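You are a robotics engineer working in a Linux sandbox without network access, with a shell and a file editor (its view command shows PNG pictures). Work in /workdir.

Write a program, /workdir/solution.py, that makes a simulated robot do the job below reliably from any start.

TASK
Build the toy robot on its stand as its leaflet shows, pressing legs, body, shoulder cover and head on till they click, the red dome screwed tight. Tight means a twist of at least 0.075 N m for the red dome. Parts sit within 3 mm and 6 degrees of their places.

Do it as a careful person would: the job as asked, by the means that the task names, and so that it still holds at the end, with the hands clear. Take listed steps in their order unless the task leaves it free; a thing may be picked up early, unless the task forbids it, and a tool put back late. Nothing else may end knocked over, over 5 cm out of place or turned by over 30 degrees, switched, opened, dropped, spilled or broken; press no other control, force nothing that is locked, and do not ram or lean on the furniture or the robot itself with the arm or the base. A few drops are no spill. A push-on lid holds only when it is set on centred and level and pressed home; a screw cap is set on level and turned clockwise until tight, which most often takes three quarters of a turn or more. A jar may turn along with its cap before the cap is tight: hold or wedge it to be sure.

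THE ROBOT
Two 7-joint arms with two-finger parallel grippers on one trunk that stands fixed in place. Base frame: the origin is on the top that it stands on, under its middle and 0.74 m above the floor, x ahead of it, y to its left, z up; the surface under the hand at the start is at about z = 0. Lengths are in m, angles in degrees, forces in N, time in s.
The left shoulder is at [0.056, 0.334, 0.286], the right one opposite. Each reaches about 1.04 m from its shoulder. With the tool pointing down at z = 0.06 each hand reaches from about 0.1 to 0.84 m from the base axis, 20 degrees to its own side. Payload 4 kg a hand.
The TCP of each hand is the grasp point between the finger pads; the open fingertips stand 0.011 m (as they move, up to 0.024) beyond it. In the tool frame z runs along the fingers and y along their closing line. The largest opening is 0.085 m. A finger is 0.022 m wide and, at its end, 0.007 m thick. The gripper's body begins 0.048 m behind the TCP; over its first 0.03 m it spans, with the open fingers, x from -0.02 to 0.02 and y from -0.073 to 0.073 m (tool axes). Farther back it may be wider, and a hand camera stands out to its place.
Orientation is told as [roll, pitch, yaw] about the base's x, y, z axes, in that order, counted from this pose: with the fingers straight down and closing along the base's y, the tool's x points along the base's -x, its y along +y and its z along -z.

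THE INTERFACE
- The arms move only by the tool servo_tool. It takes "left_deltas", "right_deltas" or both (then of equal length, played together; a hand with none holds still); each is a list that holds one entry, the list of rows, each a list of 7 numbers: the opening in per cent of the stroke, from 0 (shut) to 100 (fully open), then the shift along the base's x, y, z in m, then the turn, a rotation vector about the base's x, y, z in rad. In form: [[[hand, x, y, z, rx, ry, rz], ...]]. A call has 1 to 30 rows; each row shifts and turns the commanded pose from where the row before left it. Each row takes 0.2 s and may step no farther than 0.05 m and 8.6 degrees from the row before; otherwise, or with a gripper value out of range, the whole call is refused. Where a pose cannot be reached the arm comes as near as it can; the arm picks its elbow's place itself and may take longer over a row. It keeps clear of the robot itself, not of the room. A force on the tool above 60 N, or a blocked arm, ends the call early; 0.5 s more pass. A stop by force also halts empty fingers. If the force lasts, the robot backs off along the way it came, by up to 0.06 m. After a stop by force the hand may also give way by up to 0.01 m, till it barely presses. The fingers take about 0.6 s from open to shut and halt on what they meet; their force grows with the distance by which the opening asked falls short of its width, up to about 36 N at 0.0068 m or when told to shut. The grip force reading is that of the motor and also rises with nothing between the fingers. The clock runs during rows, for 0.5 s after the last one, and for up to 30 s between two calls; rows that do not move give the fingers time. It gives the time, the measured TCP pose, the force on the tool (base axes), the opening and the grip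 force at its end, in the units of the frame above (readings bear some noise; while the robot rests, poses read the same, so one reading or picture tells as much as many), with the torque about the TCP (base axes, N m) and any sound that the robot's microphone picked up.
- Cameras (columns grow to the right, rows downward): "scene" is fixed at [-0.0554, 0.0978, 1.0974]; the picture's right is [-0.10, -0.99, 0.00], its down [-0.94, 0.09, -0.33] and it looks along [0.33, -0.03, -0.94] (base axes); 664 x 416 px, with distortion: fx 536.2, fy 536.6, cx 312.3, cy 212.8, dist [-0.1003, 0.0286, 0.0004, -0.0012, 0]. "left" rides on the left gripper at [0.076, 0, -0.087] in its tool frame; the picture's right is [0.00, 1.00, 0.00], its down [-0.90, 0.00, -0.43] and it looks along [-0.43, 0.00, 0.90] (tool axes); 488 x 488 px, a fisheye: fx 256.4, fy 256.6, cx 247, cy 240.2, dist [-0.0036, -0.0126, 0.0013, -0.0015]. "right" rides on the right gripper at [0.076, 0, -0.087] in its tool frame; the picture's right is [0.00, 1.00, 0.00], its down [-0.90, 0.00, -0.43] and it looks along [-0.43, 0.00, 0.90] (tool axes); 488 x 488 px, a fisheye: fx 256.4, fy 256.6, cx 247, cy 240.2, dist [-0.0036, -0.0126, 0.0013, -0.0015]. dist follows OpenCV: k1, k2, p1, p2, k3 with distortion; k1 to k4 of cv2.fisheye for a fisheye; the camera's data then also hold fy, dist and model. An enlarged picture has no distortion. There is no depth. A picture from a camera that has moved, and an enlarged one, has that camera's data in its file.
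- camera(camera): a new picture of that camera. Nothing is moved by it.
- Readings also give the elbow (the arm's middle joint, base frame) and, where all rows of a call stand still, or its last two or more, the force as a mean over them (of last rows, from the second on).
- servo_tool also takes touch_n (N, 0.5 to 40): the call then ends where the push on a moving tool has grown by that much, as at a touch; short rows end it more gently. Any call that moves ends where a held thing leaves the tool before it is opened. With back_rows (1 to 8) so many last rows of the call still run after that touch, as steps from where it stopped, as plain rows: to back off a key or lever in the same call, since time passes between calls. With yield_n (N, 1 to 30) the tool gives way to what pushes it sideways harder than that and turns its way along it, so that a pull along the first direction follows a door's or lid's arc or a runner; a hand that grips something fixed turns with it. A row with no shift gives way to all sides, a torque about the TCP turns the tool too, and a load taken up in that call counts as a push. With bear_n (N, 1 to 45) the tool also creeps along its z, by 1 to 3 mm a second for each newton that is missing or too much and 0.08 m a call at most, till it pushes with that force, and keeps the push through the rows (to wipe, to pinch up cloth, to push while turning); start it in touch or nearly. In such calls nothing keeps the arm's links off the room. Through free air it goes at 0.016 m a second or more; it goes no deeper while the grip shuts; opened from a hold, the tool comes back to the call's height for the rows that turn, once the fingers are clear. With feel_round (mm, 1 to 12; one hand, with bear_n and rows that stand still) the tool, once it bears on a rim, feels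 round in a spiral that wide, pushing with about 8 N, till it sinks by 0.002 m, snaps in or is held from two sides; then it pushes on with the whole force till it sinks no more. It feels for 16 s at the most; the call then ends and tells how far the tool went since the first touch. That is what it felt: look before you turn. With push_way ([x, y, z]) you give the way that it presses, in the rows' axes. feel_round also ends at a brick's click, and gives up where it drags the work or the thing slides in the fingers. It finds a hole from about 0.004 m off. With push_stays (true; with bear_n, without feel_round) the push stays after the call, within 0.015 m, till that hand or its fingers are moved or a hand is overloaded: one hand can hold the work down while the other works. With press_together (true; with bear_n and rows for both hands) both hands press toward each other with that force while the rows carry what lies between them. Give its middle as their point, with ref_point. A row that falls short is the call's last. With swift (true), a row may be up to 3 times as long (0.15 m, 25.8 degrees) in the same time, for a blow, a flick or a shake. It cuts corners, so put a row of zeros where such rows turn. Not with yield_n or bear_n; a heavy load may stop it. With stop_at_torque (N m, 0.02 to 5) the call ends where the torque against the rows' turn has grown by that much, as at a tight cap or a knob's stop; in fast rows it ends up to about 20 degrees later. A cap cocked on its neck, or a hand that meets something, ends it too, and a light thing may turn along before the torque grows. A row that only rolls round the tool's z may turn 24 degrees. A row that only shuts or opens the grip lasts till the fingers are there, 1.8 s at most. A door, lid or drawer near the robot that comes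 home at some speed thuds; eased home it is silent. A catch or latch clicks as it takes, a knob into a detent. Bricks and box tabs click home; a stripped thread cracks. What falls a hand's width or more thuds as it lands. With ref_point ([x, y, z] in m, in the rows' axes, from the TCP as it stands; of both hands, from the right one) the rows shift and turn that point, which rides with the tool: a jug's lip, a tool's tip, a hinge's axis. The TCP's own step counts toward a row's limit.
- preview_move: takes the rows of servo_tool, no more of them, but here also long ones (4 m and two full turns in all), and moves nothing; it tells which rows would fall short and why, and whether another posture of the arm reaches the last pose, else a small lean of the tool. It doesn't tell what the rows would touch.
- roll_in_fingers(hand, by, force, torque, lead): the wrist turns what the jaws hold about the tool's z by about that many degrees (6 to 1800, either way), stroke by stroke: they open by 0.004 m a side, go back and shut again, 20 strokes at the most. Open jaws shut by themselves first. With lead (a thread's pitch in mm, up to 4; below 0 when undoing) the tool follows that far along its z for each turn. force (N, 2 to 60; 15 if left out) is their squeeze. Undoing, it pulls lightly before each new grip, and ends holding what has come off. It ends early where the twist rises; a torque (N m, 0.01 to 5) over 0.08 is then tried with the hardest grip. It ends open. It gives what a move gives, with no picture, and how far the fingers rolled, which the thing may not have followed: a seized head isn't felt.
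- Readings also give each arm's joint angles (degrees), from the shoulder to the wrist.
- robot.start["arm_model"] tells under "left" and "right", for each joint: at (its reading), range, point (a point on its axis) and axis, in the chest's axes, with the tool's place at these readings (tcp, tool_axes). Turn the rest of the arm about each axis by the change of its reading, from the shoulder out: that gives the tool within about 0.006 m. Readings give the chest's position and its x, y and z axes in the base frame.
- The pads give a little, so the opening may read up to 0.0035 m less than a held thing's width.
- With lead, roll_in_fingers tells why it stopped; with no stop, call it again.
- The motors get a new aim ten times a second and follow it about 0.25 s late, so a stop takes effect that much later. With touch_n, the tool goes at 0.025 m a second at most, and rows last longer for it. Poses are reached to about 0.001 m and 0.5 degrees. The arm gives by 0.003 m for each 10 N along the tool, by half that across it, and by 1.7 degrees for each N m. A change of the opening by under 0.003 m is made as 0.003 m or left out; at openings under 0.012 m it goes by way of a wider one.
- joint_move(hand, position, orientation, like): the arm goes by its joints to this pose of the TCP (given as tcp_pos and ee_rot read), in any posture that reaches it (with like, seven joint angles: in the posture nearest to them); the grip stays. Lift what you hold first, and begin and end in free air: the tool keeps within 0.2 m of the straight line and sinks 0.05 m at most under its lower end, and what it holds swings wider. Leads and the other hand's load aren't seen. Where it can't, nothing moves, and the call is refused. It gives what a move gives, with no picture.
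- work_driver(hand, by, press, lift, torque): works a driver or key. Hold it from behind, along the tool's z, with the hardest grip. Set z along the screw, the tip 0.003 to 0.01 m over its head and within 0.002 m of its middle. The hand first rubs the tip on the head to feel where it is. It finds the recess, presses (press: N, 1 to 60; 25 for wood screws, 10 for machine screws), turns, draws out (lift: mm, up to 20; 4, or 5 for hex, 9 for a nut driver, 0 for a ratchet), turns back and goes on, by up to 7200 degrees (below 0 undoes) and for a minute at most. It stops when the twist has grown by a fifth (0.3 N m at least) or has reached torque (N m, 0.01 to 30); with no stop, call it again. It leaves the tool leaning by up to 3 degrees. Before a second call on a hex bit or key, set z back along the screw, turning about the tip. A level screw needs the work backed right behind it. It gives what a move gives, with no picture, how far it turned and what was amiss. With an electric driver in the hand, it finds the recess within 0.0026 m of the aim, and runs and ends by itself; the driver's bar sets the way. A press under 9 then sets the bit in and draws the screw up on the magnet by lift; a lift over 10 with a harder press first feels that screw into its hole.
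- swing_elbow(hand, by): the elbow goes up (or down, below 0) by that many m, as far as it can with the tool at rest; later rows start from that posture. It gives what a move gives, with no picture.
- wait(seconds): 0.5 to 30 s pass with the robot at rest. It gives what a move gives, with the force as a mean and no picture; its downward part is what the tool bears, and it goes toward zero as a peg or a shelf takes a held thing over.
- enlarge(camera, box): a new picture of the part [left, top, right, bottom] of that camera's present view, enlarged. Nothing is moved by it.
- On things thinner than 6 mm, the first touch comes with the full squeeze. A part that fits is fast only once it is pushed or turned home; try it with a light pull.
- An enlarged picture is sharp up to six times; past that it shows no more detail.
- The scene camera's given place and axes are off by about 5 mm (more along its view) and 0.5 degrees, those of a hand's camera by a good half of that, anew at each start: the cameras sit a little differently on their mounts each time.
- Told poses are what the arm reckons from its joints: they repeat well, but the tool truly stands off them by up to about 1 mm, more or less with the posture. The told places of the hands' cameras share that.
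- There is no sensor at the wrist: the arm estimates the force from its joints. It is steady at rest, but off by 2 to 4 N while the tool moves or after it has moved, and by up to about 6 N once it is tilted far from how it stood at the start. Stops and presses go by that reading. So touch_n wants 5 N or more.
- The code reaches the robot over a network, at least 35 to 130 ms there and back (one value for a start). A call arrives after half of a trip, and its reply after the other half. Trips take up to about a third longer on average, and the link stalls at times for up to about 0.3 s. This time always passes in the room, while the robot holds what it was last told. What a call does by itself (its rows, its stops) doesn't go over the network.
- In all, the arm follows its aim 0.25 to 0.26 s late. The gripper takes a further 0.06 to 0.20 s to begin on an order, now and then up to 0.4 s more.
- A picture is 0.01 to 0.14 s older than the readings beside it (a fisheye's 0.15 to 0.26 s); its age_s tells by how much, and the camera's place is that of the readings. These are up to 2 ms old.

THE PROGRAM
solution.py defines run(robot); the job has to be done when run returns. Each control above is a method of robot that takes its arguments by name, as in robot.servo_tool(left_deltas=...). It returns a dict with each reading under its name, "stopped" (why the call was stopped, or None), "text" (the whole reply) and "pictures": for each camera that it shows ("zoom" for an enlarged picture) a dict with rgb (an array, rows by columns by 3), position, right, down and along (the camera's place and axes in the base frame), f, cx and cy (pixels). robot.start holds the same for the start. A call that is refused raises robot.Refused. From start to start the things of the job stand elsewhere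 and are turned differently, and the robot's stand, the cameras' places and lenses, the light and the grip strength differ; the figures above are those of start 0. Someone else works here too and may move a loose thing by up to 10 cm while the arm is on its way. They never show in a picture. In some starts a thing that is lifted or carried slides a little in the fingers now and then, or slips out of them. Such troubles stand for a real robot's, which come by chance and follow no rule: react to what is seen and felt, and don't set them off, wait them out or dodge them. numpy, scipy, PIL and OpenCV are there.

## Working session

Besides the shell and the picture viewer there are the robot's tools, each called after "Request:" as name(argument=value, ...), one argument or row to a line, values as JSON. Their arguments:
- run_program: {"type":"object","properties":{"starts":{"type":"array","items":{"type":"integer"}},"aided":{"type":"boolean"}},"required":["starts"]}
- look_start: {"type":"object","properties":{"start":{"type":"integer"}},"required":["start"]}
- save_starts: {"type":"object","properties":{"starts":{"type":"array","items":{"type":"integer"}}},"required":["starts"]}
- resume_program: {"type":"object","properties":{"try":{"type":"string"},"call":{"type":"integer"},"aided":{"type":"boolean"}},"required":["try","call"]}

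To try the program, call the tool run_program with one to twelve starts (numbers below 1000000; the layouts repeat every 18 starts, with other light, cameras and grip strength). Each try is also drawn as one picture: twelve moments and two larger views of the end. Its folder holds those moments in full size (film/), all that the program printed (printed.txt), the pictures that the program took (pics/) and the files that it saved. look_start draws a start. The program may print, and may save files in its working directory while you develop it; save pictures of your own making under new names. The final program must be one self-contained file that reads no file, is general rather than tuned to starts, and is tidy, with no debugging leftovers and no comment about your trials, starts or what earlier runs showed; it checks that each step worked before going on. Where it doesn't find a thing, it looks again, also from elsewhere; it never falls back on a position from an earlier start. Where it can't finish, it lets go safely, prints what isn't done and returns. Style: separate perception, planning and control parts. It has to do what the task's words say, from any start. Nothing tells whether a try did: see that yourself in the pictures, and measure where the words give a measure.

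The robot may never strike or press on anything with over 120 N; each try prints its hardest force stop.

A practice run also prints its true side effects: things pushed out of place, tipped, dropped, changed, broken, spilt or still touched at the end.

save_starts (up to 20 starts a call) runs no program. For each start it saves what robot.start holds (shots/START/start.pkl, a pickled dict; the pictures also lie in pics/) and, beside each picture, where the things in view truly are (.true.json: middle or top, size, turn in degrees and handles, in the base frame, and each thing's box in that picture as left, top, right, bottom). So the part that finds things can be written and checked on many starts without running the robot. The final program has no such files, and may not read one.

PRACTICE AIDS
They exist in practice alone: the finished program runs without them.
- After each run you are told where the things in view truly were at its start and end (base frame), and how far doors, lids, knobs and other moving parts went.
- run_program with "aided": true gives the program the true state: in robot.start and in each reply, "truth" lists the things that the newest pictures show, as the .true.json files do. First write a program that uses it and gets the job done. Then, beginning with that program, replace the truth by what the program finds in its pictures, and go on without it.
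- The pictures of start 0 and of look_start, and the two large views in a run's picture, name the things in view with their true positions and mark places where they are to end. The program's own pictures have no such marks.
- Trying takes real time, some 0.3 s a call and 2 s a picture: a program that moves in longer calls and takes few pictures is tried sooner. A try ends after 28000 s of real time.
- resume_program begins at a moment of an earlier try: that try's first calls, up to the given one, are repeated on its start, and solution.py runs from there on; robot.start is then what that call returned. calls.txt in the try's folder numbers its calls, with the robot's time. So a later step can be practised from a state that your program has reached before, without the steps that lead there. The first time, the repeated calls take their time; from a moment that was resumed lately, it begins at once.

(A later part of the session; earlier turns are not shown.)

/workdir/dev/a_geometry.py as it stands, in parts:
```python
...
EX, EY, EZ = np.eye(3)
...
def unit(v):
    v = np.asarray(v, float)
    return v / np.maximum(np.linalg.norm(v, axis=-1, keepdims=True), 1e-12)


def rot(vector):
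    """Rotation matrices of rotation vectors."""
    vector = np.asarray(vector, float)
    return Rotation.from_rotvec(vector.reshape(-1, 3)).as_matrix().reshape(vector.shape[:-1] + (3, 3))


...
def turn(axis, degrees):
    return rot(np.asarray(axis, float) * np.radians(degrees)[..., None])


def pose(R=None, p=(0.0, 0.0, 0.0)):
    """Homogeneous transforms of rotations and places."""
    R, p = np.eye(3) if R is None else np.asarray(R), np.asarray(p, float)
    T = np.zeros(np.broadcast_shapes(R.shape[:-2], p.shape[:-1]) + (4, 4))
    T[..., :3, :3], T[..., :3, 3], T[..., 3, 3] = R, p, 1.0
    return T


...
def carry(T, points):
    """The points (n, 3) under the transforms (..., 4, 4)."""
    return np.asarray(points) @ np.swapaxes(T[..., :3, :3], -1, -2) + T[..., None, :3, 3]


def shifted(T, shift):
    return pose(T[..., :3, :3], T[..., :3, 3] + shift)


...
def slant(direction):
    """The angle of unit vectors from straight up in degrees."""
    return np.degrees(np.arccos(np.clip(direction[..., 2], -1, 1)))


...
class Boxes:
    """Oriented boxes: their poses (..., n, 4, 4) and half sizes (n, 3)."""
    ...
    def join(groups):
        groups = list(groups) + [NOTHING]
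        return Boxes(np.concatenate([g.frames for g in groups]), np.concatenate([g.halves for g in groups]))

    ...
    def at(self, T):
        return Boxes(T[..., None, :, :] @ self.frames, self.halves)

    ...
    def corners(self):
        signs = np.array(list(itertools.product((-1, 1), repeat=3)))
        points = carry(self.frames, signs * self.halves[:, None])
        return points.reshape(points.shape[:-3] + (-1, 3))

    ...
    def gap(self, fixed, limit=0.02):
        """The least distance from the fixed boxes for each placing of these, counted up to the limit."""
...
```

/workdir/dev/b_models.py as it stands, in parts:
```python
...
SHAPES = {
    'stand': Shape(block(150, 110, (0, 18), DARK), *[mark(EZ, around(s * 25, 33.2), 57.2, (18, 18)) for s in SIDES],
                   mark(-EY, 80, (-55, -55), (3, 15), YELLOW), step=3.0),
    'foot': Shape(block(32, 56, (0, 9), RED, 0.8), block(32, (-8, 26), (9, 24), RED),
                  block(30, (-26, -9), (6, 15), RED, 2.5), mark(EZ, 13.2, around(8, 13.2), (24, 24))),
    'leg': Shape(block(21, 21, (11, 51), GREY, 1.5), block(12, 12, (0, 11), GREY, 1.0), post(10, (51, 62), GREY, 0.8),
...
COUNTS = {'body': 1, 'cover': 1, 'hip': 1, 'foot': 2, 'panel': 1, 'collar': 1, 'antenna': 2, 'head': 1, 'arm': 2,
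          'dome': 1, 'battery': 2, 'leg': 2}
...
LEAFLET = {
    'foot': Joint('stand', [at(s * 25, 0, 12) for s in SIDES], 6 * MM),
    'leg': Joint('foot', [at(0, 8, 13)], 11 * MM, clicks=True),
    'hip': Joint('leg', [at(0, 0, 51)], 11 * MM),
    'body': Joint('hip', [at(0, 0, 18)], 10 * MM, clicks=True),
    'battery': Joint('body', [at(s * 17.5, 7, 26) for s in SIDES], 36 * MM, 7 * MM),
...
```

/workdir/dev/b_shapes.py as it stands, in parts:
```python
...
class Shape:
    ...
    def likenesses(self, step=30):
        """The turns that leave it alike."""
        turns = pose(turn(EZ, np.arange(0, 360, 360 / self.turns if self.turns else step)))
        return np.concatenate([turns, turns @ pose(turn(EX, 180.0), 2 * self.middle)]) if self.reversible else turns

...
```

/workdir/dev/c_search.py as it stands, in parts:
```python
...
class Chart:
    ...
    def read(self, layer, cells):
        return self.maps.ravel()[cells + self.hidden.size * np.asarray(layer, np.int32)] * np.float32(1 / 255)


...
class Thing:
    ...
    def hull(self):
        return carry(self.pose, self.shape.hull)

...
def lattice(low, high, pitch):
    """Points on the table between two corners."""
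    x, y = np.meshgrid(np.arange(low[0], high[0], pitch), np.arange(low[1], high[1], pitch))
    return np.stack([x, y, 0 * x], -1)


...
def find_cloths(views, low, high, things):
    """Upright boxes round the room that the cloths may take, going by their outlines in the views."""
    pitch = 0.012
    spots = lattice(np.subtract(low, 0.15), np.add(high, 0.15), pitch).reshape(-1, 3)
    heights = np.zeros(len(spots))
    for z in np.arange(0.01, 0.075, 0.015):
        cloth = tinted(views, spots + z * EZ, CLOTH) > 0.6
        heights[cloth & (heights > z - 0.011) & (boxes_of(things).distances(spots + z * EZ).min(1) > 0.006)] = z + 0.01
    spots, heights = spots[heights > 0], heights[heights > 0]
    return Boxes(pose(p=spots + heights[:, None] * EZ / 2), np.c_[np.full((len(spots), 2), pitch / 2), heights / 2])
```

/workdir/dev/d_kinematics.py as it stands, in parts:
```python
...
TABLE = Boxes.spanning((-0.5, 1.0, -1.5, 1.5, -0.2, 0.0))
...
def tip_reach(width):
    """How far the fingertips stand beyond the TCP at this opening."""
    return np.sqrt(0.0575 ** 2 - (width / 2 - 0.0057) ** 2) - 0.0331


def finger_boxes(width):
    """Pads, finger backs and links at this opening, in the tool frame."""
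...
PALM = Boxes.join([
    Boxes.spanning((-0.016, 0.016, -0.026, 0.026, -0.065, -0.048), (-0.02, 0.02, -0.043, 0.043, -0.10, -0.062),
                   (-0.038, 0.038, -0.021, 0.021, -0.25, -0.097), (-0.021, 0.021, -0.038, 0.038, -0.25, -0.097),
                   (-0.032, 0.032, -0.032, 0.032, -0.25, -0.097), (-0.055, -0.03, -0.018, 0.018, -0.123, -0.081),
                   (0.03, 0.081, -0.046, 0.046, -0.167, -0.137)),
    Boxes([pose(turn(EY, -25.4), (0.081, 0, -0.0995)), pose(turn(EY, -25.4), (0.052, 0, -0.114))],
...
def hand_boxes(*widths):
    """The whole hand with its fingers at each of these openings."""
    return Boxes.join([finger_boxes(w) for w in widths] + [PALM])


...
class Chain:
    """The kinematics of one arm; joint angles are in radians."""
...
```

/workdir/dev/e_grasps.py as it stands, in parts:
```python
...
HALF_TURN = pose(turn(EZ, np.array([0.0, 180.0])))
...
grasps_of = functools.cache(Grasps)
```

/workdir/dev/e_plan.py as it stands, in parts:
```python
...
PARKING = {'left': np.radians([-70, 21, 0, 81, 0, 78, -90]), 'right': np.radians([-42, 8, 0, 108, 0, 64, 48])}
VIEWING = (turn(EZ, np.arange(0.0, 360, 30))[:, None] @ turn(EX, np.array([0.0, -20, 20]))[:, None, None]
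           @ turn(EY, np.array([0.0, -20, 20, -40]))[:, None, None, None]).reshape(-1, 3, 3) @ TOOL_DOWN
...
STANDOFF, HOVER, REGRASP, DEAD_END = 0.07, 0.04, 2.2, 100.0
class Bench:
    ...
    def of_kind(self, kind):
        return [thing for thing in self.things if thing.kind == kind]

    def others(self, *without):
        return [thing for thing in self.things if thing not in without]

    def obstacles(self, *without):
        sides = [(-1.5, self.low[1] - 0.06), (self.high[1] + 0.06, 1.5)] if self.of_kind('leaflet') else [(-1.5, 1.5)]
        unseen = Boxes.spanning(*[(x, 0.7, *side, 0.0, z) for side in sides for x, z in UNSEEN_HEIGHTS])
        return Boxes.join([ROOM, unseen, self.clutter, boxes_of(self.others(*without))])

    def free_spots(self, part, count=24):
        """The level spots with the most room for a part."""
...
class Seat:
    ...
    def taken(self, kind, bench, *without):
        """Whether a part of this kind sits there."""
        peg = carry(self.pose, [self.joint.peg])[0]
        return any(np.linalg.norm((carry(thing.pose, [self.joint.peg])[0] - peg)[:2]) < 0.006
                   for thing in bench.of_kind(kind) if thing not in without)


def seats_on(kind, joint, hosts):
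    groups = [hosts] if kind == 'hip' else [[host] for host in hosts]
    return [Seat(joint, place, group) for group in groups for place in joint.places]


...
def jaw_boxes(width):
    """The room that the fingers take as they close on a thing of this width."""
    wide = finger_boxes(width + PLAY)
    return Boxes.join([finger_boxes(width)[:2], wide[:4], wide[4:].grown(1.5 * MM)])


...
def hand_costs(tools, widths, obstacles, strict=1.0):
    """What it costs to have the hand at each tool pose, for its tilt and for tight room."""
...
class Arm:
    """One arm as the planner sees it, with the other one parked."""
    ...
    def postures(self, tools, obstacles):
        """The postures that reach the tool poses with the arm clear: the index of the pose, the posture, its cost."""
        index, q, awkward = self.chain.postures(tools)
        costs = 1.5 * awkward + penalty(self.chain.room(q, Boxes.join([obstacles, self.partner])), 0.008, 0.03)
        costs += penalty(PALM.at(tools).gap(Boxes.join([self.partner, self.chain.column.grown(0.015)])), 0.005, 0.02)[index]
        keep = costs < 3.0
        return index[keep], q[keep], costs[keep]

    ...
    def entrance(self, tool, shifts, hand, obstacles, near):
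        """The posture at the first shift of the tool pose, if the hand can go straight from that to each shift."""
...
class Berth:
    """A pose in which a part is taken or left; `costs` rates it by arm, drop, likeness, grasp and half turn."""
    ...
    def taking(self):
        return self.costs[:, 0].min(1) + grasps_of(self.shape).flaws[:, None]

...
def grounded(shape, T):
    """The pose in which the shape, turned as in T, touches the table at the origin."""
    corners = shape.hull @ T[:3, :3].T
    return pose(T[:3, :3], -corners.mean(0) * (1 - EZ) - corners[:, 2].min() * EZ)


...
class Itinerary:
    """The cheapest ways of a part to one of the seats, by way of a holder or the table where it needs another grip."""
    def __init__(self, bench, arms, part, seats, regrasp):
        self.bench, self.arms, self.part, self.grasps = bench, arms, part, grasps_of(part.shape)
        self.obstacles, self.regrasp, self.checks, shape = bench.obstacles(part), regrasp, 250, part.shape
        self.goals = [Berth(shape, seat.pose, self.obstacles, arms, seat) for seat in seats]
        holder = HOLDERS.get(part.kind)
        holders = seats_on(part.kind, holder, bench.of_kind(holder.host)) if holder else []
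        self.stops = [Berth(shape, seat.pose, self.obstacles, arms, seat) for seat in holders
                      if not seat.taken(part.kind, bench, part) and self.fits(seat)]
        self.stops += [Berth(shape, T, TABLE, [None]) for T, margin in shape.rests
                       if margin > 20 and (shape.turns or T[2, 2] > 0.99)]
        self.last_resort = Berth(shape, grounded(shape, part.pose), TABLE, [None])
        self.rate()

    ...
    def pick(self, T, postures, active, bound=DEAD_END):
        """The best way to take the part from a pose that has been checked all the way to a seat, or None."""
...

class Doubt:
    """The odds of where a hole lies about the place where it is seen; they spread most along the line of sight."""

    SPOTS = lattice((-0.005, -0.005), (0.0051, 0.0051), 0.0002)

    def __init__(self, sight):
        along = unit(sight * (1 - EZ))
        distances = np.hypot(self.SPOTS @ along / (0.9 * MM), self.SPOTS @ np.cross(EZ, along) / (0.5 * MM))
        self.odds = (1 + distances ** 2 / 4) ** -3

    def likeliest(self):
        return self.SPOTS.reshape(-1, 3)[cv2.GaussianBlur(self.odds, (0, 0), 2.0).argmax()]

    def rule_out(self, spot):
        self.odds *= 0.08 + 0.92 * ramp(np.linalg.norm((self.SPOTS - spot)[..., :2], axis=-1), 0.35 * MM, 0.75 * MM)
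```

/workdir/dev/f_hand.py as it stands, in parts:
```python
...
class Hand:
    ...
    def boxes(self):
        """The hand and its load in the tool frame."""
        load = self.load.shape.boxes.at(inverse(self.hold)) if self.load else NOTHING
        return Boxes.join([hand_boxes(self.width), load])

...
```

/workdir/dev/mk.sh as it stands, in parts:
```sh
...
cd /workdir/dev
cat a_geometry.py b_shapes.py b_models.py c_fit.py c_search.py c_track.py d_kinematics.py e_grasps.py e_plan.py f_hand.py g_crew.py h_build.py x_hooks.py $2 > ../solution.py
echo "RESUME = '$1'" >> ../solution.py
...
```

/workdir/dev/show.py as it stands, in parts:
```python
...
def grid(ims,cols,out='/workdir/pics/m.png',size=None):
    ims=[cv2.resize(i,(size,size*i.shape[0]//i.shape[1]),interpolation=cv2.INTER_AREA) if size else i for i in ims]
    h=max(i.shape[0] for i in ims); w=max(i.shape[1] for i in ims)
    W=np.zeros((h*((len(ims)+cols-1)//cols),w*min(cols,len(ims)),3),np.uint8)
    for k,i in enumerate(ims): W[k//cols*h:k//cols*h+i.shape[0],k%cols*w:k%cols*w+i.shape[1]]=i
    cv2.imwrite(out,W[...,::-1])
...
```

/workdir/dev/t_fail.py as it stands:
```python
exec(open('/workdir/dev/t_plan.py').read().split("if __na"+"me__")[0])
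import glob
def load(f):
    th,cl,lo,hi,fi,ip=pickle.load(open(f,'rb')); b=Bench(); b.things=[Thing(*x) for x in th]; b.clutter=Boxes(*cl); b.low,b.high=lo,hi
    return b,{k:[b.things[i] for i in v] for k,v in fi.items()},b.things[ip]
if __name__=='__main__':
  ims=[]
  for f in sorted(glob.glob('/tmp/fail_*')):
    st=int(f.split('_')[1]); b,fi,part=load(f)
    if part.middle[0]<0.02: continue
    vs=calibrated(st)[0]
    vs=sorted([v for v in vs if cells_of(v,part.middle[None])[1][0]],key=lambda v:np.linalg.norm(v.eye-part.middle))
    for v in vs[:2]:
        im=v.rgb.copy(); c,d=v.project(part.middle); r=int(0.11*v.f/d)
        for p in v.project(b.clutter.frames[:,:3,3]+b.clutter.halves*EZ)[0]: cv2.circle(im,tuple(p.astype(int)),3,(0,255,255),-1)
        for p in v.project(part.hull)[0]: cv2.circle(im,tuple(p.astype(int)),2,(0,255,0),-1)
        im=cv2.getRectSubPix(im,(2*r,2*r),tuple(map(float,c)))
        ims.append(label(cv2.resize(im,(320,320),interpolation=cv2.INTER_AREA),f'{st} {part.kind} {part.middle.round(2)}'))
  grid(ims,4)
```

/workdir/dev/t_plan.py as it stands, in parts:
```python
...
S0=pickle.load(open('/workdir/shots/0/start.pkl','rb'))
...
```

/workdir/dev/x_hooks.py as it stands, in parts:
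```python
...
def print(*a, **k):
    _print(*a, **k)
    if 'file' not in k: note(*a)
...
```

View /workdir/pics/m.png

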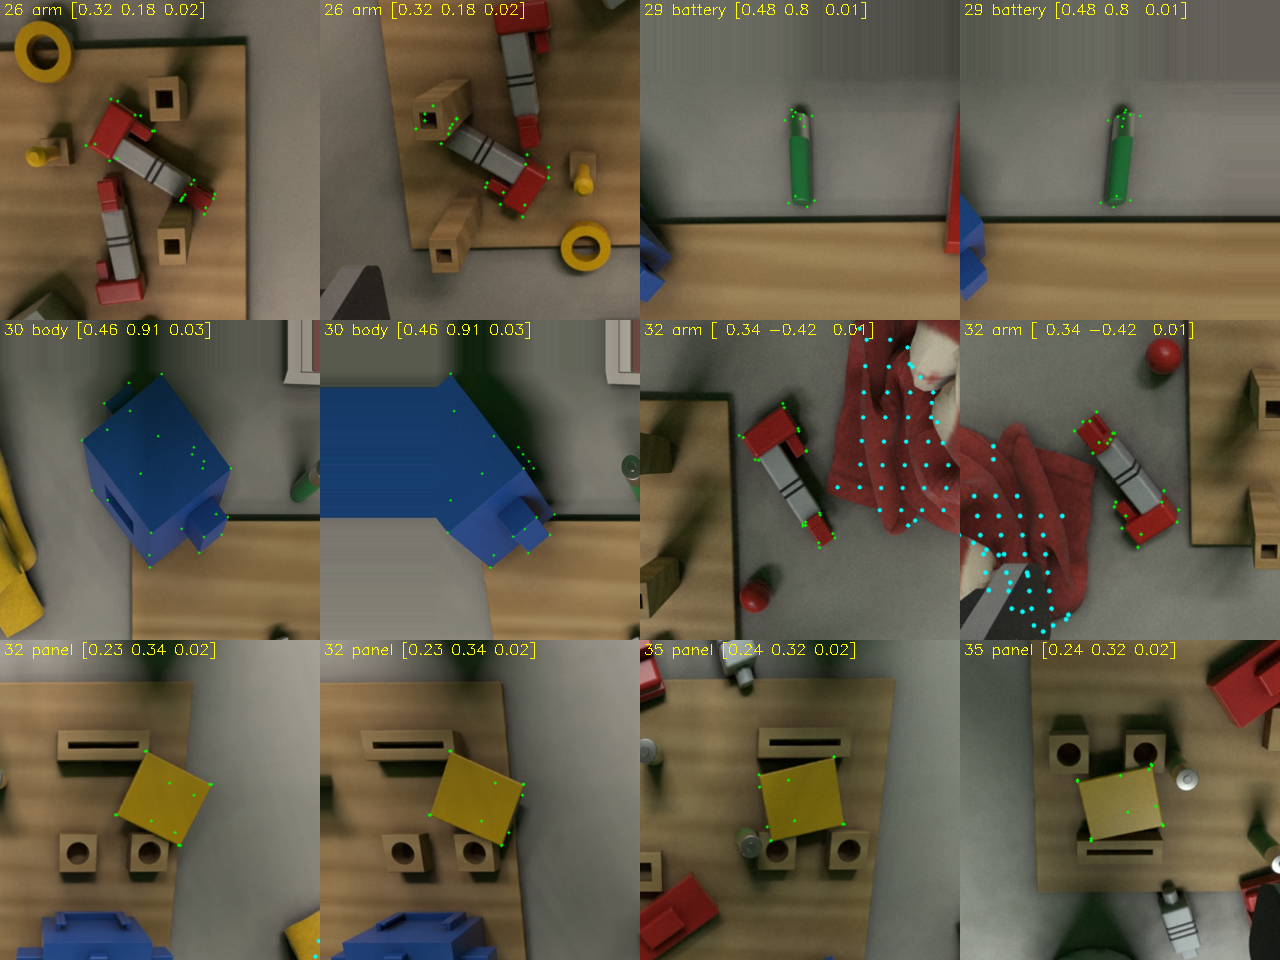

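```bash
cd /workdir/dev && sed -n 40,62p d_kinematics.py; grep -n "class Boxes" -A95 a_geometry.py | grep -E "def |\"\"\""; cat > /tmp/t1.py <<'E'
exec(open('/workdir/dev/t_fail.py').read().split("if __na"+"me__")[0])
b,fi,part=load('/tmp/fail_26_arm.pkl'); print(len(fi['arm']), [(t.kind,(t.middle-part.middle).round(3)) for t in b.others(part) if np.linalg.norm(t.middle-part.middle)<.12])
g=grasps_of(part.shape); tools=(part.pose@g.tools)[:,None]@HALF_TURN
for name,o in (('all',b.obstacles(part)),('noant',b.obstacles(part,*b.of_kind('antenna')))):
  for play in (0.008,0.004):
    rows=[]
    for k in range(len(tools)):
        if slant(-tools[k,0,:3,2])>90: continue
        j=Boxes.join([finger_boxes(g.widths[k]),finger_boxes(g.widths[k]+play)]).at(tools[k]).gap(o,0.02); p=PALM.at(tools[k]).gap(o,0.02)
        h=np.argmax(np.minimum(j,p)); rows.append((min(j[h],p[h])*1000,j[h]*1000,p[h]*1000,g.widths[k]*1000,slant(-tools[k,0,:3,2]),g.flaws[k],*(g.tools[k][:3,3]*1000)))
    print(name,play); print(np.array(sorted(rows)[::-1][:6]).round(1))
E
python3 /tmp/t1.py
```

```text
PALM = Boxes.join([
    Boxes.spanning((-0.016, 0.016, -0.026, 0.026, -0.065, -0.048), (-0.02, 0.02, -0.043, 0.043, -0.10, -0.062),
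                   (-0.038, 0.038, -0.021, 0.021, -0.25, -0.097), (-0.021, 0.021, -0.038, 0.038, -0.25, -0.097),
                   (-0.032, 0.032, -0.032, 0.032, -0.25, -0.097), (-0.055, -0.03, -0.018, 0.018, -0.123, -0.081),
                   (0.03, 0.081, -0.046, 0.046, -0.167, -0.137)),
    Boxes([pose(turn(EY, -25.4), (0.081, 0, -0.0995)), pose(turn(EY, -25.4), (0.052, 0, -0.114))],
          [(0.015, 0.016, 0.014), (0.022, 0.012, 0.006)])])


def hand_boxes(*widths):
    """The whole hand with its fingers at each of these openings."""
    return Boxes.join([finger_boxes(w) for w in widths] + [PALM])


def rod(a, b, radius):
    """An eight-sided rod from a to b."""
    frames = pose(align(EZ, b - a) @ turn(EZ, np.arange(0.0, 180, 45)), (a + b) / 2)
    return Boxes(frames, [(radius, 0.414 * radius, np.linalg.norm(b - a) / 2 + 0.85 * radius)] * 4)


class Chain:
    """The kinematics of one arm; joint angles are in radians."""
89-    """Oriented boxes: their poses (..., n, 4, 4) and half sizes (n, 3)."""
91-    def __init__(self, frames, halves):
95-    def spanning(*spans):
96-        """Upright boxes, each given as x0, x1, y0, y1, z0, z1."""
101-    def join(groups):
105-    def __getitem__(self, index):
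108-    def at(self, T):
111-    def grown(self, margin):
114-    def corners(self):
119-    def highest(self):
122-    def distances(self, points):
123-        """Signed distances (..., n) of the points (..., 3) from each box."""
129-    def hide(self, points, eye):
130-        """Which of the points (n, 3) the boxes hide from an eye."""
139-    def gap(self, fixed, limit=0.02):
140-        """The least distance from the fixed boxes for each placing of these, counted up to the limit."""
158-def box_gaps(A, a, B, b):
159-    """The gaps between pairs of boxes along their best separating axes; below zero they overlap."""
174-def crossed(starts, ways, halves):
175-    """Whether the stretches from the starts along the ways pass through all slabs at once."""
1 [('post board', array([-0.04,  0.07,  0.03])), ('collar', array([ 0.07,  0.07, -0.01])), ('antenna', array([0.01, 0.07, 0.02]))]
all 0.008
[[ -1.5  -1.5   8.6  34.    2.4   5.6   7.  -30.3  81.3]
 [ -2.6  -2.6   8.1  34.    2.4   3.2   7.  -26.3  81.3]
 [ -2.8  -2.8   6.2  34.    2.4   1.7   7.  -14.3  81.3]
 [ -3.2  -3.2  14.4  34.   17.4   3.1   7.  -22.9  75.9]
 [ -3.2  -3.2   7.8  34.    2.4   1.9   7.  -18.3  81.3]
 [ -3.4  -3.4  13.3  34.   17.4   2.9   7.  -19.   74.8]]
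all 0.004
[[ -0.9  -0.9   8.6  34.    2.4   5.6   7.  -30.3  81.3]
 [ -1.6  -1.6   6.2  34.    2.4   1.7   7.  -14.3  81.3]
 [ -2.1  -2.1   7.8  34.    2.4   1.9   7.  -18.3  81.3]
 [ -2.2  -2.2  14.4  34.   17.4   3.1   7.  -22.9  75.9]
 [ -2.3  -2.3   8.   34.    2.4   2.    7.  -22.3  81.3]
 [ -2.5  -2.5   8.1  34.    2.4   3.2   7.  -26.3  81.3]]
noant 0.008
[[  6.2   6.2  20.   34.   47.4   4.9   7.  -26.   91.8]
 [  4.9   4.9  20.   34.   47.4   3.1   7.  -23.2  89. ]
 [  4.4   4.4  20.   34.   32.4   4.3   7.  -26.7  86.6]
 [  4.1   4.1  20.   34.   17.4   6.    7.  -29.4  90.1]
 [  4.    4.   14.8  34.   62.4   6.1   7.  -25.1  88.8]
 [  3.5   3.5  20.   34.   17.4   3.6   7.  -26.3  86.1]]
noant 0.004
[[  7.    7.   20.   34.   47.4   4.9   7.  -26.   91.8]
 [  5.7   5.7  20.   34.   47.4   3.1   7.  -23.2  89. ]
 [  5.2   5.2  20.   34.   32.4   4.3   7.  -26.7  86.6]
 [  4.8   4.8  14.8  34.   62.4   6.1   7.  -25.1  88.8]
 [  4.5   4.5  20.   34.   17.4   3.6   7.  -26.3  86.1]
 [  4.5   4.5  20.   34.   17.4   2.1   7.  -22.5  85.1]]
```

```bash
cd /workdir/dev && cat > /tmp/t1.py <<'E'
exec(open('/workdir/dev/t_fail.py').read().split("if __na"+"me__")[0])
b,fi,part=load('/tmp/fail_26_arm.pkl')
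g=grasps_of(part.shape); tools=(part.pose@g.tools)[:,None]@HALF_TURN; o=b.obstacles(part); rnd=np.random.default_rng(0)
rows=[]; t0=time.time()
for k in range(len(tools)):
    if slant(-tools[k,0,:3,2])>90 or tools[k,0,2,3]<0: continue
    J=jaw_boxes(g.widths[k])
    for h in (0,1):
        if min(J.at(tools[k,h]).gap(o,0.02),PALM.at(tools[k,h]).gap(o,0.02))<-0.008: continue
        d=rnd.uniform(-1,1,(60,6))*(0.003,0.002,0.002,6,7.5,6); P=pose(rot(np.radians(d[:,3:])),d[:,:3]); T=tools[k,h]@P
        j=J.at(T).gap(o,0.02); p=PALM.at(T).gap(o,0.02); m=np.minimum(j,p-0.003); i=m.argmax()
        rows.append((m[i]*1000,(m>0.0015).mean()*100,g.widths[k]*1000,slant(-tools[k,0,:3,2]),g.flaws[k],*(g.tools[k][:3,3]*1000),*d[i,:3]*1000,*d[i,3:]))
print(len(rows),time.time()-t0); print(np.array(sorted(rows)[::-1][:10]).round(1))
E
python3 /tmp/t1.py
```

```text
63 1.5015509128570557
[[  0.5   0.   12.   42.6   5.6   0.  -16.6 -14.4  -2.9   2.   -0.4  -0.6  -7.   -3.8]
 [  0.3   0.   34.    2.4   5.6   7.  -30.3  81.3   2.6  -1.4  -1.7   0.1   2.9  -5. ]
 [ -0.5   0.   34.   17.4   6.    7.  -29.4  90.1  -2.7   0.6  -1.1   4.9   7.3  -5.4]
 [ -0.9   0.   12.   57.6   5.9   0.  -11.1 -16.   -1.4   1.5  -1.3  -4.8  -6.3  -1.5]
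 [ -1.    0.   34.   17.4   4.2   7.  -26.7  76.9   1.9   1.8  -1.    5.4  -0.5  -5.4]
 [ -1.1   0.   34.   17.4   6.8   7.  -30.6  78.   -1.4  -1.8  -0.8  -4.7   1.3  -5.8]
 [ -1.2   0.   34.   17.4   4.2   7.  -26.7  76.9  -0.5  -1.3  -1.1  -4.    3.3  -5.5]
 [ -1.2   0.   34.   12.6   3.2   7.  -22.7  85.4  -0.5   1.2  -1.5  -5.6   5.8  -5.1]
 [ -1.3   0.   32.   15.4   4.3  19.9 -19.4  74.    2.4  -1.   -0.5   2.    2.    1.9]
 [ -1.4   0.   34.   12.6   4.2   7.  -26.6  84.4  -1.9  -0.6   1.2  -2.    3.3  -5.2]]
```

```bash
cd /workdir/dev && grep -n "def rests" -B1 -A22 b_shapes.py; grep -n "def likenesses" -A10 b_shapes.py; cat > /tmp/t1.py <<'E'
exec(open('/workdir/dev/t_fail.py').read().split("if __na"+"me__")[0])
for k in COUNTS: print(k,[(tuple(T[2,:3].round(2)),int(m)) for T,m in SHAPES[k].rests][:9])
for f in ('32_panel','35_panel','30_body'):
    b,fi,part=load(f'/tmp/fail_{f}.pkl'); print(f,part.pose[2,:3],part.hull[:,2].min())
    g=grasps_of(part.shape); s0=Berth(part.shape,part.pose,b.obstacles(part),[None]); ks=np.nonzero(np.isfinite(s0.costs).any((0,1,2,4)))[0]
    print(np.unique(g.widths[ks]),len(ks),g.flaws[ks].min())
    s1=Berth(part.shape,grounded(part.shape,part.pose),TABLE,[None]); print(np.isfinite(s1.costs).any((0,1,2,4))[ks].sum())
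E
python3 /tmp/t1.py | sed 's/np.float64//g'
```

```text
157-    @functools.cached_property
158:    def rests(self):
159-        """The poses in which it lies on a level top above the origin, with the tilt (degrees) that would tip it."""
160-        hull, weight, found = ConvexHull(self.hull), self.weight, []
161-        for plane in np.unique(hull.equations.round(6), axis=0):
162-            R = align(plane[:3], -EZ)
163-            points = (hull.points - weight) @ R.T
164-            height = -points[:, 2].min()
165-            margin = -ConvexHull(points[points[:, 2] < 0.2 * MM - height, :2]).equations[:, 2].max()
166-            spin = abs(plane[2]) < 0.99 and any(abs(T[2, 2] - R[2, 2]) < 0.1 for T, _ in found)
167-            twin = spin and (self.turns in (0, 4) or self.turns == 2 and any(
168-                np.allclose(T[2, :2], -R[2, :2], atol=0.1) for T, _ in found))
169-            if margin > 0.05 * height and not twin and all(T[2, :3] @ R[2] < 0.99 for T, _ in found):
170-                found.append((pose(R, height * EZ - R @ weight), np.degrees(np.arctan(margin / height))))
171-        return found
172-
173-    def likenesses(self, step=30):
174-        """The turns that leave it alike."""
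175-        turns = pose(turn(EZ, np.arange(0, 360, 360 / self.turns if self.turns else step)))
176-        return np.concatenate([turns, turns @ pose(turn(EX, 180.0), 2 * self.middle)]) if self.reversible else turns
177-
178-    def likest(self, T, goal):
179-        """The pose T, turned as near to the goal as leaves the shape alike."""
180-        options = T @ self.likenesses(1)
173:    def likenesses(self, step=30):
174-        """The turns that leave it alike."""
175-        turns = pose(turn(EZ, np.arange(0, 360, 360 / self.turns if self.turns else step)))
176-        return np.concatenate([turns, turns @ pose(turn(EX, 180.0), 2 * self.middle)]) if self.reversible else turns
177-
178-    def likest(self, T, goal):
179-        """The pose T, turned as near to the goal as leaves the shape alike."""
180-        options = T @ self.likenesses(1)
181-        return options[angle(inverse(goal) @ options).argmin()]
182-
183-    def hides(self, points, owner, eye):
body [(((0.86), (-0.0), (0.51)), 11), (((0.0), (1.0), (0.0)), 11), (((0.0), (0.0), (1.0)), 38), (((0.0), (-0.22), (-0.98)), 24), (((-0.0), (-1.0), (0.0)), 50), (((-0.86), (0.0), (0.51)), 11)]
cover [(((1.0), (0.0), (0.0)), 14), (((0.62), (0.0), (-0.79)), 23), (((-0.0), (1.0), (0.0)), 19), (((-0.0), (0.77), (-0.63)), 19), (((0.0), (0.0), (1.0)), 65), (((-0.0), (0.0), (-1.0)), 12), (((0.0), (-0.77), (-0.63)), 19), (((-0.0), (-1.0), (0.0)), 19), (((-0.62), (0.0), (-0.79)), 23)]
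hip [(((1.0), (0.0), (0.0)), 11), (((-0.0), (1.0), (0.0)), 24), (((-0.0), (0.74), (-0.67)), 17), (((0.0), (0.0), (1.0)), 58), (((-0.0), (0.0), (-1.0)), 24)]
foot [(((1.0), (0.0), (0.0)), 33), (((0.0), (0.0), (1.0)), 56), (((-0.0), (0.0), (-1.0)), 36), (((0.0), (-0.99), (-0.13)), 10), (((-1.0), (0.0), (0.0)), 33)]
panel [(((0.88), (0.47), (-0.0)), 11), (((0.0), (1.0), (0.0)), 18), (((-0.0), (0.89), (0.46)), 8), (((-0.0), (0.07), (-1.0)), 24), (((-0.0), (-1.0), (0.0)), 69), (((-0.88), (0.47), (-0.0)), 11)]
collar [(((1.0), (0.0), (0.0)), 15), (((0.0), (0.0), (1.0)), 74), (((-0.0), (0.0), (-1.0)), 74)]
antenna [(((1.0), (-0.0), (0.07)), 44), (((0.0), (0.0), (1.0)), 4), (((-0.0), (0.0), (-1.0)), 17)]
head [(((1.0), (0.0), (0.0)), 35), (((0.32), (0.0), (-0.95)), 11), (((-0.0), (1.0), (0.0)), 43), (((-0.0), (0.42), (-0.91)), 18), (((0.0), (0.0), (1.0)), 46), (((-0.0), (0.0), (-1.0)), 5), (((0.0), (-0.42), (-0.91)), 18), (((-0.0), (-1.0), (0.0)), 43), (((-0.32), (0.0), (-0.95)), 11)]
arm [(((1.0), (-0.0), (0.04)), 37), (((0.0), (1.0), (-0.02)), 45), (((-0.0), (0.0), (-1.0)), 17), (((-0.0), (-1.0), (-0.02)), 45), (((-0.97), (0.0), (0.25)), 15)]
dome [(((1.0), (0.0), (0.0)), 10), (((0.0), (0.0), (1.0)), 46), (((-0.0), (0.0), (-1.0)), 36)]
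battery [(((1.0), (0.0), (0.0)), 44), (((0.0), (0.0), (1.0)), 16), (((-0.0), (0.0), (-1.0)), 6)]
leg [(((1.0), (0.0), (0.0)), 26), (((0.0), (0.0), (1.0)), 11), (((-0.0), (0.0), (-1.0)), 9)]
32_panel [-0.06  1.   -0.06] 0.008399779221439169
[0.05] 90 1.7933009240699462
88
35_panel [0.04 1.   0.01] 0.009616843599899953
[0.05] 34 1.8467375912532078
34
30_body [-0.2   0.97 -0.15] 0.0006207661730165057
[0.02 0.06 0.07] 441 1.113896787444421
441
```

```bash
cd /workdir/dev && python3 - <<'E'
s=open('e_plan.py').read()
s=s.replace("""        self.stops += [Berth(shape, T, TABLE, [None]) for T, margin in shape.rests
                       if margin > 20 and (shape.turns or T[2, 2] > 0.99)]
""","""        ups = (part.pose @ shape.likenesses())[:, 2, :3]
        self.stops += [Berth(shape, T, TABLE, [None]) for T, margin in shape.rests
                       if margin > (9 if (ups @ T[2, :3]).max() > 0.93 else 20 if shape.turns or T[2, 2] > 0.99 else 90)]
""")
open('e_plan.py','w').write(s)
s=open('c_search.py').read()
s=s.replace("""    spots = lattice(np.subtract(low, 0.15), np.add(high, 0.15), pitch).reshape(-1, 3)
    heights = np.zeros(len(spots))
""","""    grid = lattice(np.subtract(low, 0.15), np.add(high, 0.15), pitch)
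    spots, heights = grid.reshape(-1, 3), np.zeros(grid[..., 0].size)
""").replace("""    spots, heights = spots[heights > 0], heights[heights > 0]
""","""    inward = cv2.distanceTransform(np.uint8(heights > 0).reshape(grid.shape[:2]), cv2.DIST_L2, 3).ravel() * pitch
    spots, heights = spots[heights > 0], np.minimum(heights, 0.008 + 0.6 * inward)[heights > 0]
""")
open('c_search.py','w').write(s)
E
cat > /tmp/t1.py <<'E'
exec(open('/workdir/dev/t_fail.py').read().split("if __na"+"me__")[0])
chains={s:Chain(S0['arm_model'][s],S0['chest position']) for s in ('left','right')}; arms=[Arm(s,chains) for s in chains]
b,fi,part=load('/tmp/fail_30_body.pkl'); kind='body'
joint=LEAFLET[kind]; seats=[x for x in seats_on(kind,joint,fi[joint.host]) if not x.taken(kind,b,part)]
it=Itinerary(b,arms,part,seats,REGRASP); print([(x.poses[0,0][2,:3],round(float(x.onward),1)) for x in it.stops], len(b.free_spots(part)))
for name in ('on_table','checked','leads_on'):
    def wrap(f,name=name):
        def g(self,*a):
            r=f(self,*a); print(name,self.checks,len(r) if name=='on_table' else bool(r)); return r
        return g
    setattr(Itinerary,name,wrap(getattr(Itinerary,name)))
print(bool(it.pick(part.pose,dict(PARKING),'left')),it.checks)
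E
python3 /tmp/t1.py | tail -40
```

```text
[(array([0., 1., 0.]), 6.5), (array([0., 0., 1.]), 3.5), (array([ 0.  , -0.22, -0.98]), 10.2), (array([ 0., -1.,  0.]), 6.4)] 19
on_table 246 4
checked 246 True
checked 245 True
leads_on 245 True
leads_on 245 True
True 245
```

```bash
cd /workdir/dev && python3 - <<'E'
s=open('e_plan.py').read()
s=s.replace('''class Doubt:
''','''class Shove(NamedTuple):
    """A push with the shut fingers: the tool's pose behind the part, the way, the posture from which it goes in."""
    arm: Arm
    tool: np.ndarray
    way: np.ndarray
    posture: np.ndarray


def shove_for(bench, arms, part, postures):
    """A push that slides a hemmed-in part to where the fingers have room for it, or None."""
    shape, obstacles, hand = part.shape, bench.obstacles(part), hand_boxes(0.0)
    ways = np.concatenate([length * turn(EZ, np.arange(0.0, 360, 20)) @ EX for length in (0.02, 0.035, 0.05)])
    tracks = shifted(part.pose, np.linspace(0, 1, 6)[:, None, None] * ways + 0.003 * EZ)
    gaps = shape.boxes.at(tracks).gap(obstacles, 0.001)
    ways = ways[gaps.min(0) > gaps[0] - 0.0015]
    costs = np.array([Berth(shape, shifted(part.pose, way), obstacles, [None]).taking.min() for way in ways])
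    lowest = hand.at(pose(VIEWING)).corners()[..., 2].min((1, 2))
    tips = np.c_[np.zeros((len(VIEWING), 2)), part.hull[:, 2].min() + 0.004 - lowest]
    tips[:, :2] = (carry(part.pose, [shape.weight])[0] - tip_reach(0.0) * VIEWING[:, :, 2])[:, :2]
    entering = Boxes.join(hand.at(pose(p=-back * EZ)) for back in (0.0, 0.02, 0.04))
    for way in ways[np.argsort(costs + 10 * np.linalg.norm(ways, axis=1))][:np.isfinite(costs).sum()]:
        tools = pose(VIEWING, tips - np.arange(0.01, 0.08, 0.002)[:, None, None] * unit(way))
        tools = tools[(entering.at(tools).gap(part.boxes, 0.004) > 0.003).argmax(0), np.arange(len(VIEWING))]
        way = way + 0.004 * unit(way)
        room = hand_costs(tools, 0.0, obstacles) + hand_costs(shifted(tools, way), 0.0, obstacles)
        for tool, arm in itertools.product(tools[np.argsort(room)][:min(np.isfinite(room).sum(), 6)], arms):
            posture = arm.entrance(tool, [-STANDOFF * tool[:3, 2], way], hand, obstacles, postures[arm.side])
            if posture is not None:
                return Shove(arm, tool, way, posture)
    return None


class Doubt:
''')
open('e_plan.py','w').write(s)
E
cat > /tmp/t1.py <<'E'
exec(open('/workdir/dev/t_fail.py').read().split("if __na"+"me__")[0])
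chains={s:Chain(S0['arm_model'][s],S0['chest position']) for s in ('left','right')}; arms=[Arm(s,chains) for s in chains]
for f in ('26_arm','32_arm','35_panel','29_battery'):
    b,fi,part=load(f'/tmp/fail_{f}.pkl'); kind=part.kind; t0=time.time()
    sh=shove_for(b,arms,part,dict(PARKING)); print(f,time.time()-t0, sh and (sh.arm.side,(sh.tool[:3,3]+tip_reach(0)*sh.tool[:3,2]-part.middle)*1000,slant(-sh.tool[:3,2]),sh.way*1000,part.pose[:3,2]))
    if sh:
        part.pose=shifted(part.pose,sh.way); joint=LEAFLET[kind]; seats=[x for x in seats_on(kind,joint,fi[joint.host]) if not x.taken(kind,b,part)]
        print(bool(Itinerary(b,arms,part,seats,REGRASP).pick(part.pose,dict(PARKING),'left')))
E
python3 /tmp/t1.py; head -30 devfit.py | cut -c1-200
```

```text
import sys,pickle,time,json
sys.path.insert(0,'/workdir/dev')
for f in ('a_geometry','b_shapes','b_models','c_fit','c_search','c_track','d_kinematics','e_grasps','e_plan'): exec(compile(open(f'/workdir/dev/{f}.py').read(),f'/workdir/dev/{f}.py','exec'))
from show import *
np.set_printoptions(precision=2,suppress=True,linewidth=170)
NONE=Boxes.spanning()
def mkview(d,mounts): return View(d,mounts[d['side']],Boxes.join([finger_boxes(d['width']),Boxes(PALM.frames[:2],PALM.halves[:2])]).grown(0.001).at(d['tool']))
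def draw(view,items,blockers=NONE,scale=1):
    im=gam(view.rgb); im=cv2.resize(im,None,fx=scale,fy=scale,interpolation=cv2.INTER_CUBIC)
    for shape,T in items:
        o=Outline(shape,T,view,blockers)
        if not len(o): continue
        m,q=o.match(0.0005)
        for u,qq in zip(o.pixels,q): cv2.circle(im,tuple(int(x) for x in ((u+.5)*scale-.5)*8),6,(0,255,0) if qq>0.3 else (255,0,255),-1,cv2.LINE_AA,3)
    return im
def score(shape,T,views,blockers=NONE,spread=0.0006):
    a=b=0
    for v in views:
        o=Outline(shape,T,v,blockers)
        if len(o)>3: a+=(o.match(spread)[1]*o.weight).sum(); b+=o.weight.sum()
    return a/max(b,1)
def bundle(items,mounts,spreads,dims=True,jitter=True,verbose=True,dimsig=0.002):
    """items: list of [kind,T,views,(blockers)]; changes SHAPES, mounts and T in place"""
    ms=list(mounts.values()); kinds=sorted(set(i[0] for i in items)); orig={k:[(p.centre.copy(),p.half.copy()) for p in SHAPES[k].pieces] for k in kinds}
    views=list({id(v):v for i in items for v in i[2]}.values()); vi={id(v):k for k,v in enumerate(views)}
    for v in views:
        if not hasattr(v,'jit'): v.jit=np.zeros(3)
    o_it=6*len(ms); o_v=o_it+6*len(items); o=o_v+3*len(views); o_k={}
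    for k in kinds: o_k[k]=o; o+=6*len(SHAPES[k].pieces)
    for sp in spreads:Traceback (most recent call last):
  File "/tmp/t1.py", line 5, in <module>
    sh=shove_for(b,arms,part,dict(PARKING)); print(f,time.time()-t0, sh and (sh.arm.side,(sh.tool[:3,3]+tip_reach(0)*sh.tool[:3,2]-part.middle)*1000,slant(-sh.tool[:3,2]),sh.way*1000,part.pose[:3,2]))
  File "/workdir/dev/e_plan.py", line 379, in shove_for
    lowest = hand.at(pose(VIEWING)).corners()[..., 2].min((1, 2))
    return umr_minimum(a, axis, None, out, keepdims, initial, where)
numpy.exceptions.AxisError: axis 2 is out of bounds for array of dimension 2
```

```bash
cd /workdir/dev && sed -n 108,157p a_geometry.py; sed -i 's/lowest = hand.at(pose(VIEWING)).corners()\[..., 2\].min((1, 2))/lowest = carry(pose(VIEWING), hand.corners())[..., 2].min(1)/' e_plan.py; python3 /tmp/t1.py
```

```text
    def at(self, T):
        return Boxes(T[..., None, :, :] @ self.frames, self.halves)

    def grown(self, margin):
        return Boxes(self.frames, self.halves + margin)

    def corners(self):
        signs = np.array(list(itertools.product((-1, 1), repeat=3)))
        points = carry(self.frames, signs * self.halves[:, None])
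        return points.reshape(points.shape[:-3] + (-1, 3))

    def highest(self):
        return self.frames[..., 2, 3] + (np.abs(self.frames[..., 2, :3]) * self.halves).sum(-1)

    def distances(self, points):
        """Signed distances (..., n) of the points (..., 3) from each box."""
        R, p = self.frames[:, :3, :3], self.frames[:, :3, 3]
        local = (points @ R.transpose(1, 0, 2).reshape(3, -1)).reshape(points.shape[:-1] + p.shape)
        beyond = np.abs(local - np.einsum('ni,nij->nj', p, R)) - self.halves
        return np.linalg.norm(np.maximum(beyond, 0), axis=-1) + np.minimum(beyond.max(-1), 0)

    def hide(self, points, eye):
        """Which of the points (n, 3) the boxes hide from an eye."""
        middle = points.mean(0)
        reach = np.linalg.norm(points - middle, axis=1).max()
        near = self[self.distances(np.linspace(middle, eye, 25)).min(0) < reach + 0.01]
        R, p = near.frames[:, :3, :3], near.frames[:, :3, 3]
        axes, shape = R.transpose(1, 0, 2).reshape(3, -1), (len(points),) + p.shape
        starts = (points @ axes).reshape(shape) - np.einsum('ni,nij->nj', p, R)
        return crossed(starts, ((eye - points) @ axes).reshape(shape), near.halves).any(1)

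    def gap(self, fixed, limit=0.02):
        """The least distance from the fixed boxes for each placing of these, counted up to the limit."""
        count, radii = len(self.halves), np.linalg.norm(self.halves, axis=1) + limit
        placings = self.frames.reshape(-1, count, 4, 4)
        least = np.full(len(placings), float(limit))
        for first in range(0, len(placings) if len(fixed.halves) else 0, 150):
            frames = placings[first:first + 150]
            centres = frames[..., :3, 3]
            middle = centres.mean((0, 1))
            near = fixed[fixed.distances(middle) < (np.linalg.norm(centres - middle, axis=-1) + radii).max()]
            if len(near.halves):
                i, j, k = np.nonzero(near.distances(centres) < radii[:, None])
                np.minimum.at(least, first + i, box_gaps(frames[i, j], self.halves[j], near.frames[k], near.halves[k]))
        return least.reshape(self.frames.shape[:-3])


NOTHING = Boxes.spanning()


26_arm 4.615753650665283 ('right', array([-32.5 ,  12.36,  -4.67]), np.float64(20.00000000000001), array([24.,  0.,  0.]), array([ 0.53,  0.85, -0.04]))
True
32_arm 6.284053325653076 ('right', array([60.76, 29.09, -8.51]), np.float64(0.0), array([-50.74, -18.47,   0.  ]), array([ 0.83,  0.56, -0.04]))
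True
35_panel 4.615979433059692 ('right', array([  7.83, -43.11,  -5.47]), np.float64(0.0), array([-4.17, 23.64,  0.  ]), array([ 0.21, -0.98,  0.01]))
True
29_battery 8.502201795578003 None
```

```bash
cd /workdir && ls runs | tail -12; grep -h -B3 "stopped on its way" runs/*026*/log.txt | cut -c1-170 | head -30; grep -h "SOUND" runs/*026*/log.txt | cut -d' ' -f3- | sort | uniq -c; grep -h "screw" runs/*026*/log.txt | cut -c1-190
```

```text
021_start0
022_start0
023_start0
024_start0
025_start0
026_start1
026_start2
026_start3
026_start4
026_start5
026_start6
027_start2
[1129 1691s] placing post board [324.93 205.65  16.66] drop 0 tilt 45
[1131 1692s] hold arm 137 [-0.46  0.82 -0.17] [ 0.17 -0.2  -0.15] share 0.65 truth-est [ 0.37  1.06 -0.89] tilt 0 yaw -90.0
[1139 1699s] host post board 138 2 [-0.05 -0.87  0.43] [-0.17 -0.3  -0.07] share 0.53
[1140 1700s] setback the left hand was stopped on its way
--
[1147 1715s] hold arm 139 [-1.32 -0.4  -0.56] [ 0.11 -0.52  0.24] share 0.70 truth-est [ 1.53 -0.51 -1.38] tilt 56 yaw -51.0
[1152 1720s] hold arm 140 [0.08 0.09 0.06] [ 0.03 -0.04  0.04] share 0.65 truth-est [ 1.65 -0.25 -1.68] tilt 56 yaw -51.0
[1153 1723s] put down stopped in row 10 (left hand): the force on the tool changed by as much as was asked; the commanded pose now lies on the row's line, as far along as
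[1155 1726s] Setback: the left hand was stopped on its way
--
[348 526s] placing foot [268.29  75.61  25.93] drop 0 tilt 75
[350 527s] hold leg 30 [ 0.14 -0.78  0.1 ] [-0.2  -0.05 -0.09] share 0.63 truth-est [ 1.36  1.13 -0.23] tilt 0 yaw -107.0
[358 534s] host foot 31 2 [-1.07 -2.04 -0.09] [0.47 1.38 0.53] share 0.66 truth-est [ 1.24  2.1  -0.72] tilt 0 yaw -107.0
[359 536s] setback the left hand was stopped on its way
--
[366 550s] hold leg 32 [0.35 0.49 0.25] [-0.03 -0.07 -0.06] share 0.65 truth-est [ 0.26 -0.86 -0.84] tilt 90 yaw -144.0
[371 555s] hold leg 33 [-0.26 -0.17 -0.15] [-0.01  0.06  0.02] share 0.66 truth-est [ 0.26 -0.86 -1.04] tilt 90 yaw -175.0
[372 558s] put down stopped in row 11 (left hand): the force on the tool changed by as much as was asked; the commanded pose now lies on the row's line, as far along as t
[374 561s] Setback: the left hand was stopped on its way
     20 SOUND snap
[1514 2345s] screw [-0.2  -0.76 -1.8 ] None 720.0 0.0336
[1518 2388s] screw [-0.8  -0.06  1.2 ] the twist at the wrist rose to the torque asked for 372.0 0.0324
[1522 2402s] screw [ 0.6  -0.36  2.5 ] the twist at the wrist rose to the torque asked for 19.0 0.0336
[2580 3706s] screw [ 1.12  1.08 -1.9 ] None 720.0 0.0346
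[2584 3748s] screw [-0.28  0.68  0.5 ] the twist at the wrist rose to the torque asked for 363.0 0.0346
[2588 3763s] screw [0.72 0.18 2.3 ] the twist at the wrist rose to the torque asked for 9.0 0.0334
[1409 2217s] screw [-0.14 -1.55 -2.2 ] None 720.0 0.034
[1413 2260s] screw [ 1.06 -0.45  2.2 ] the twist at the wrist rose to the torque asked for 367.0 0.0335
[1417 2274s] screw [-0.14 -0.65  2.7 ] the twist at the wrist rose to the torque asked for 9.0 0.0335
```

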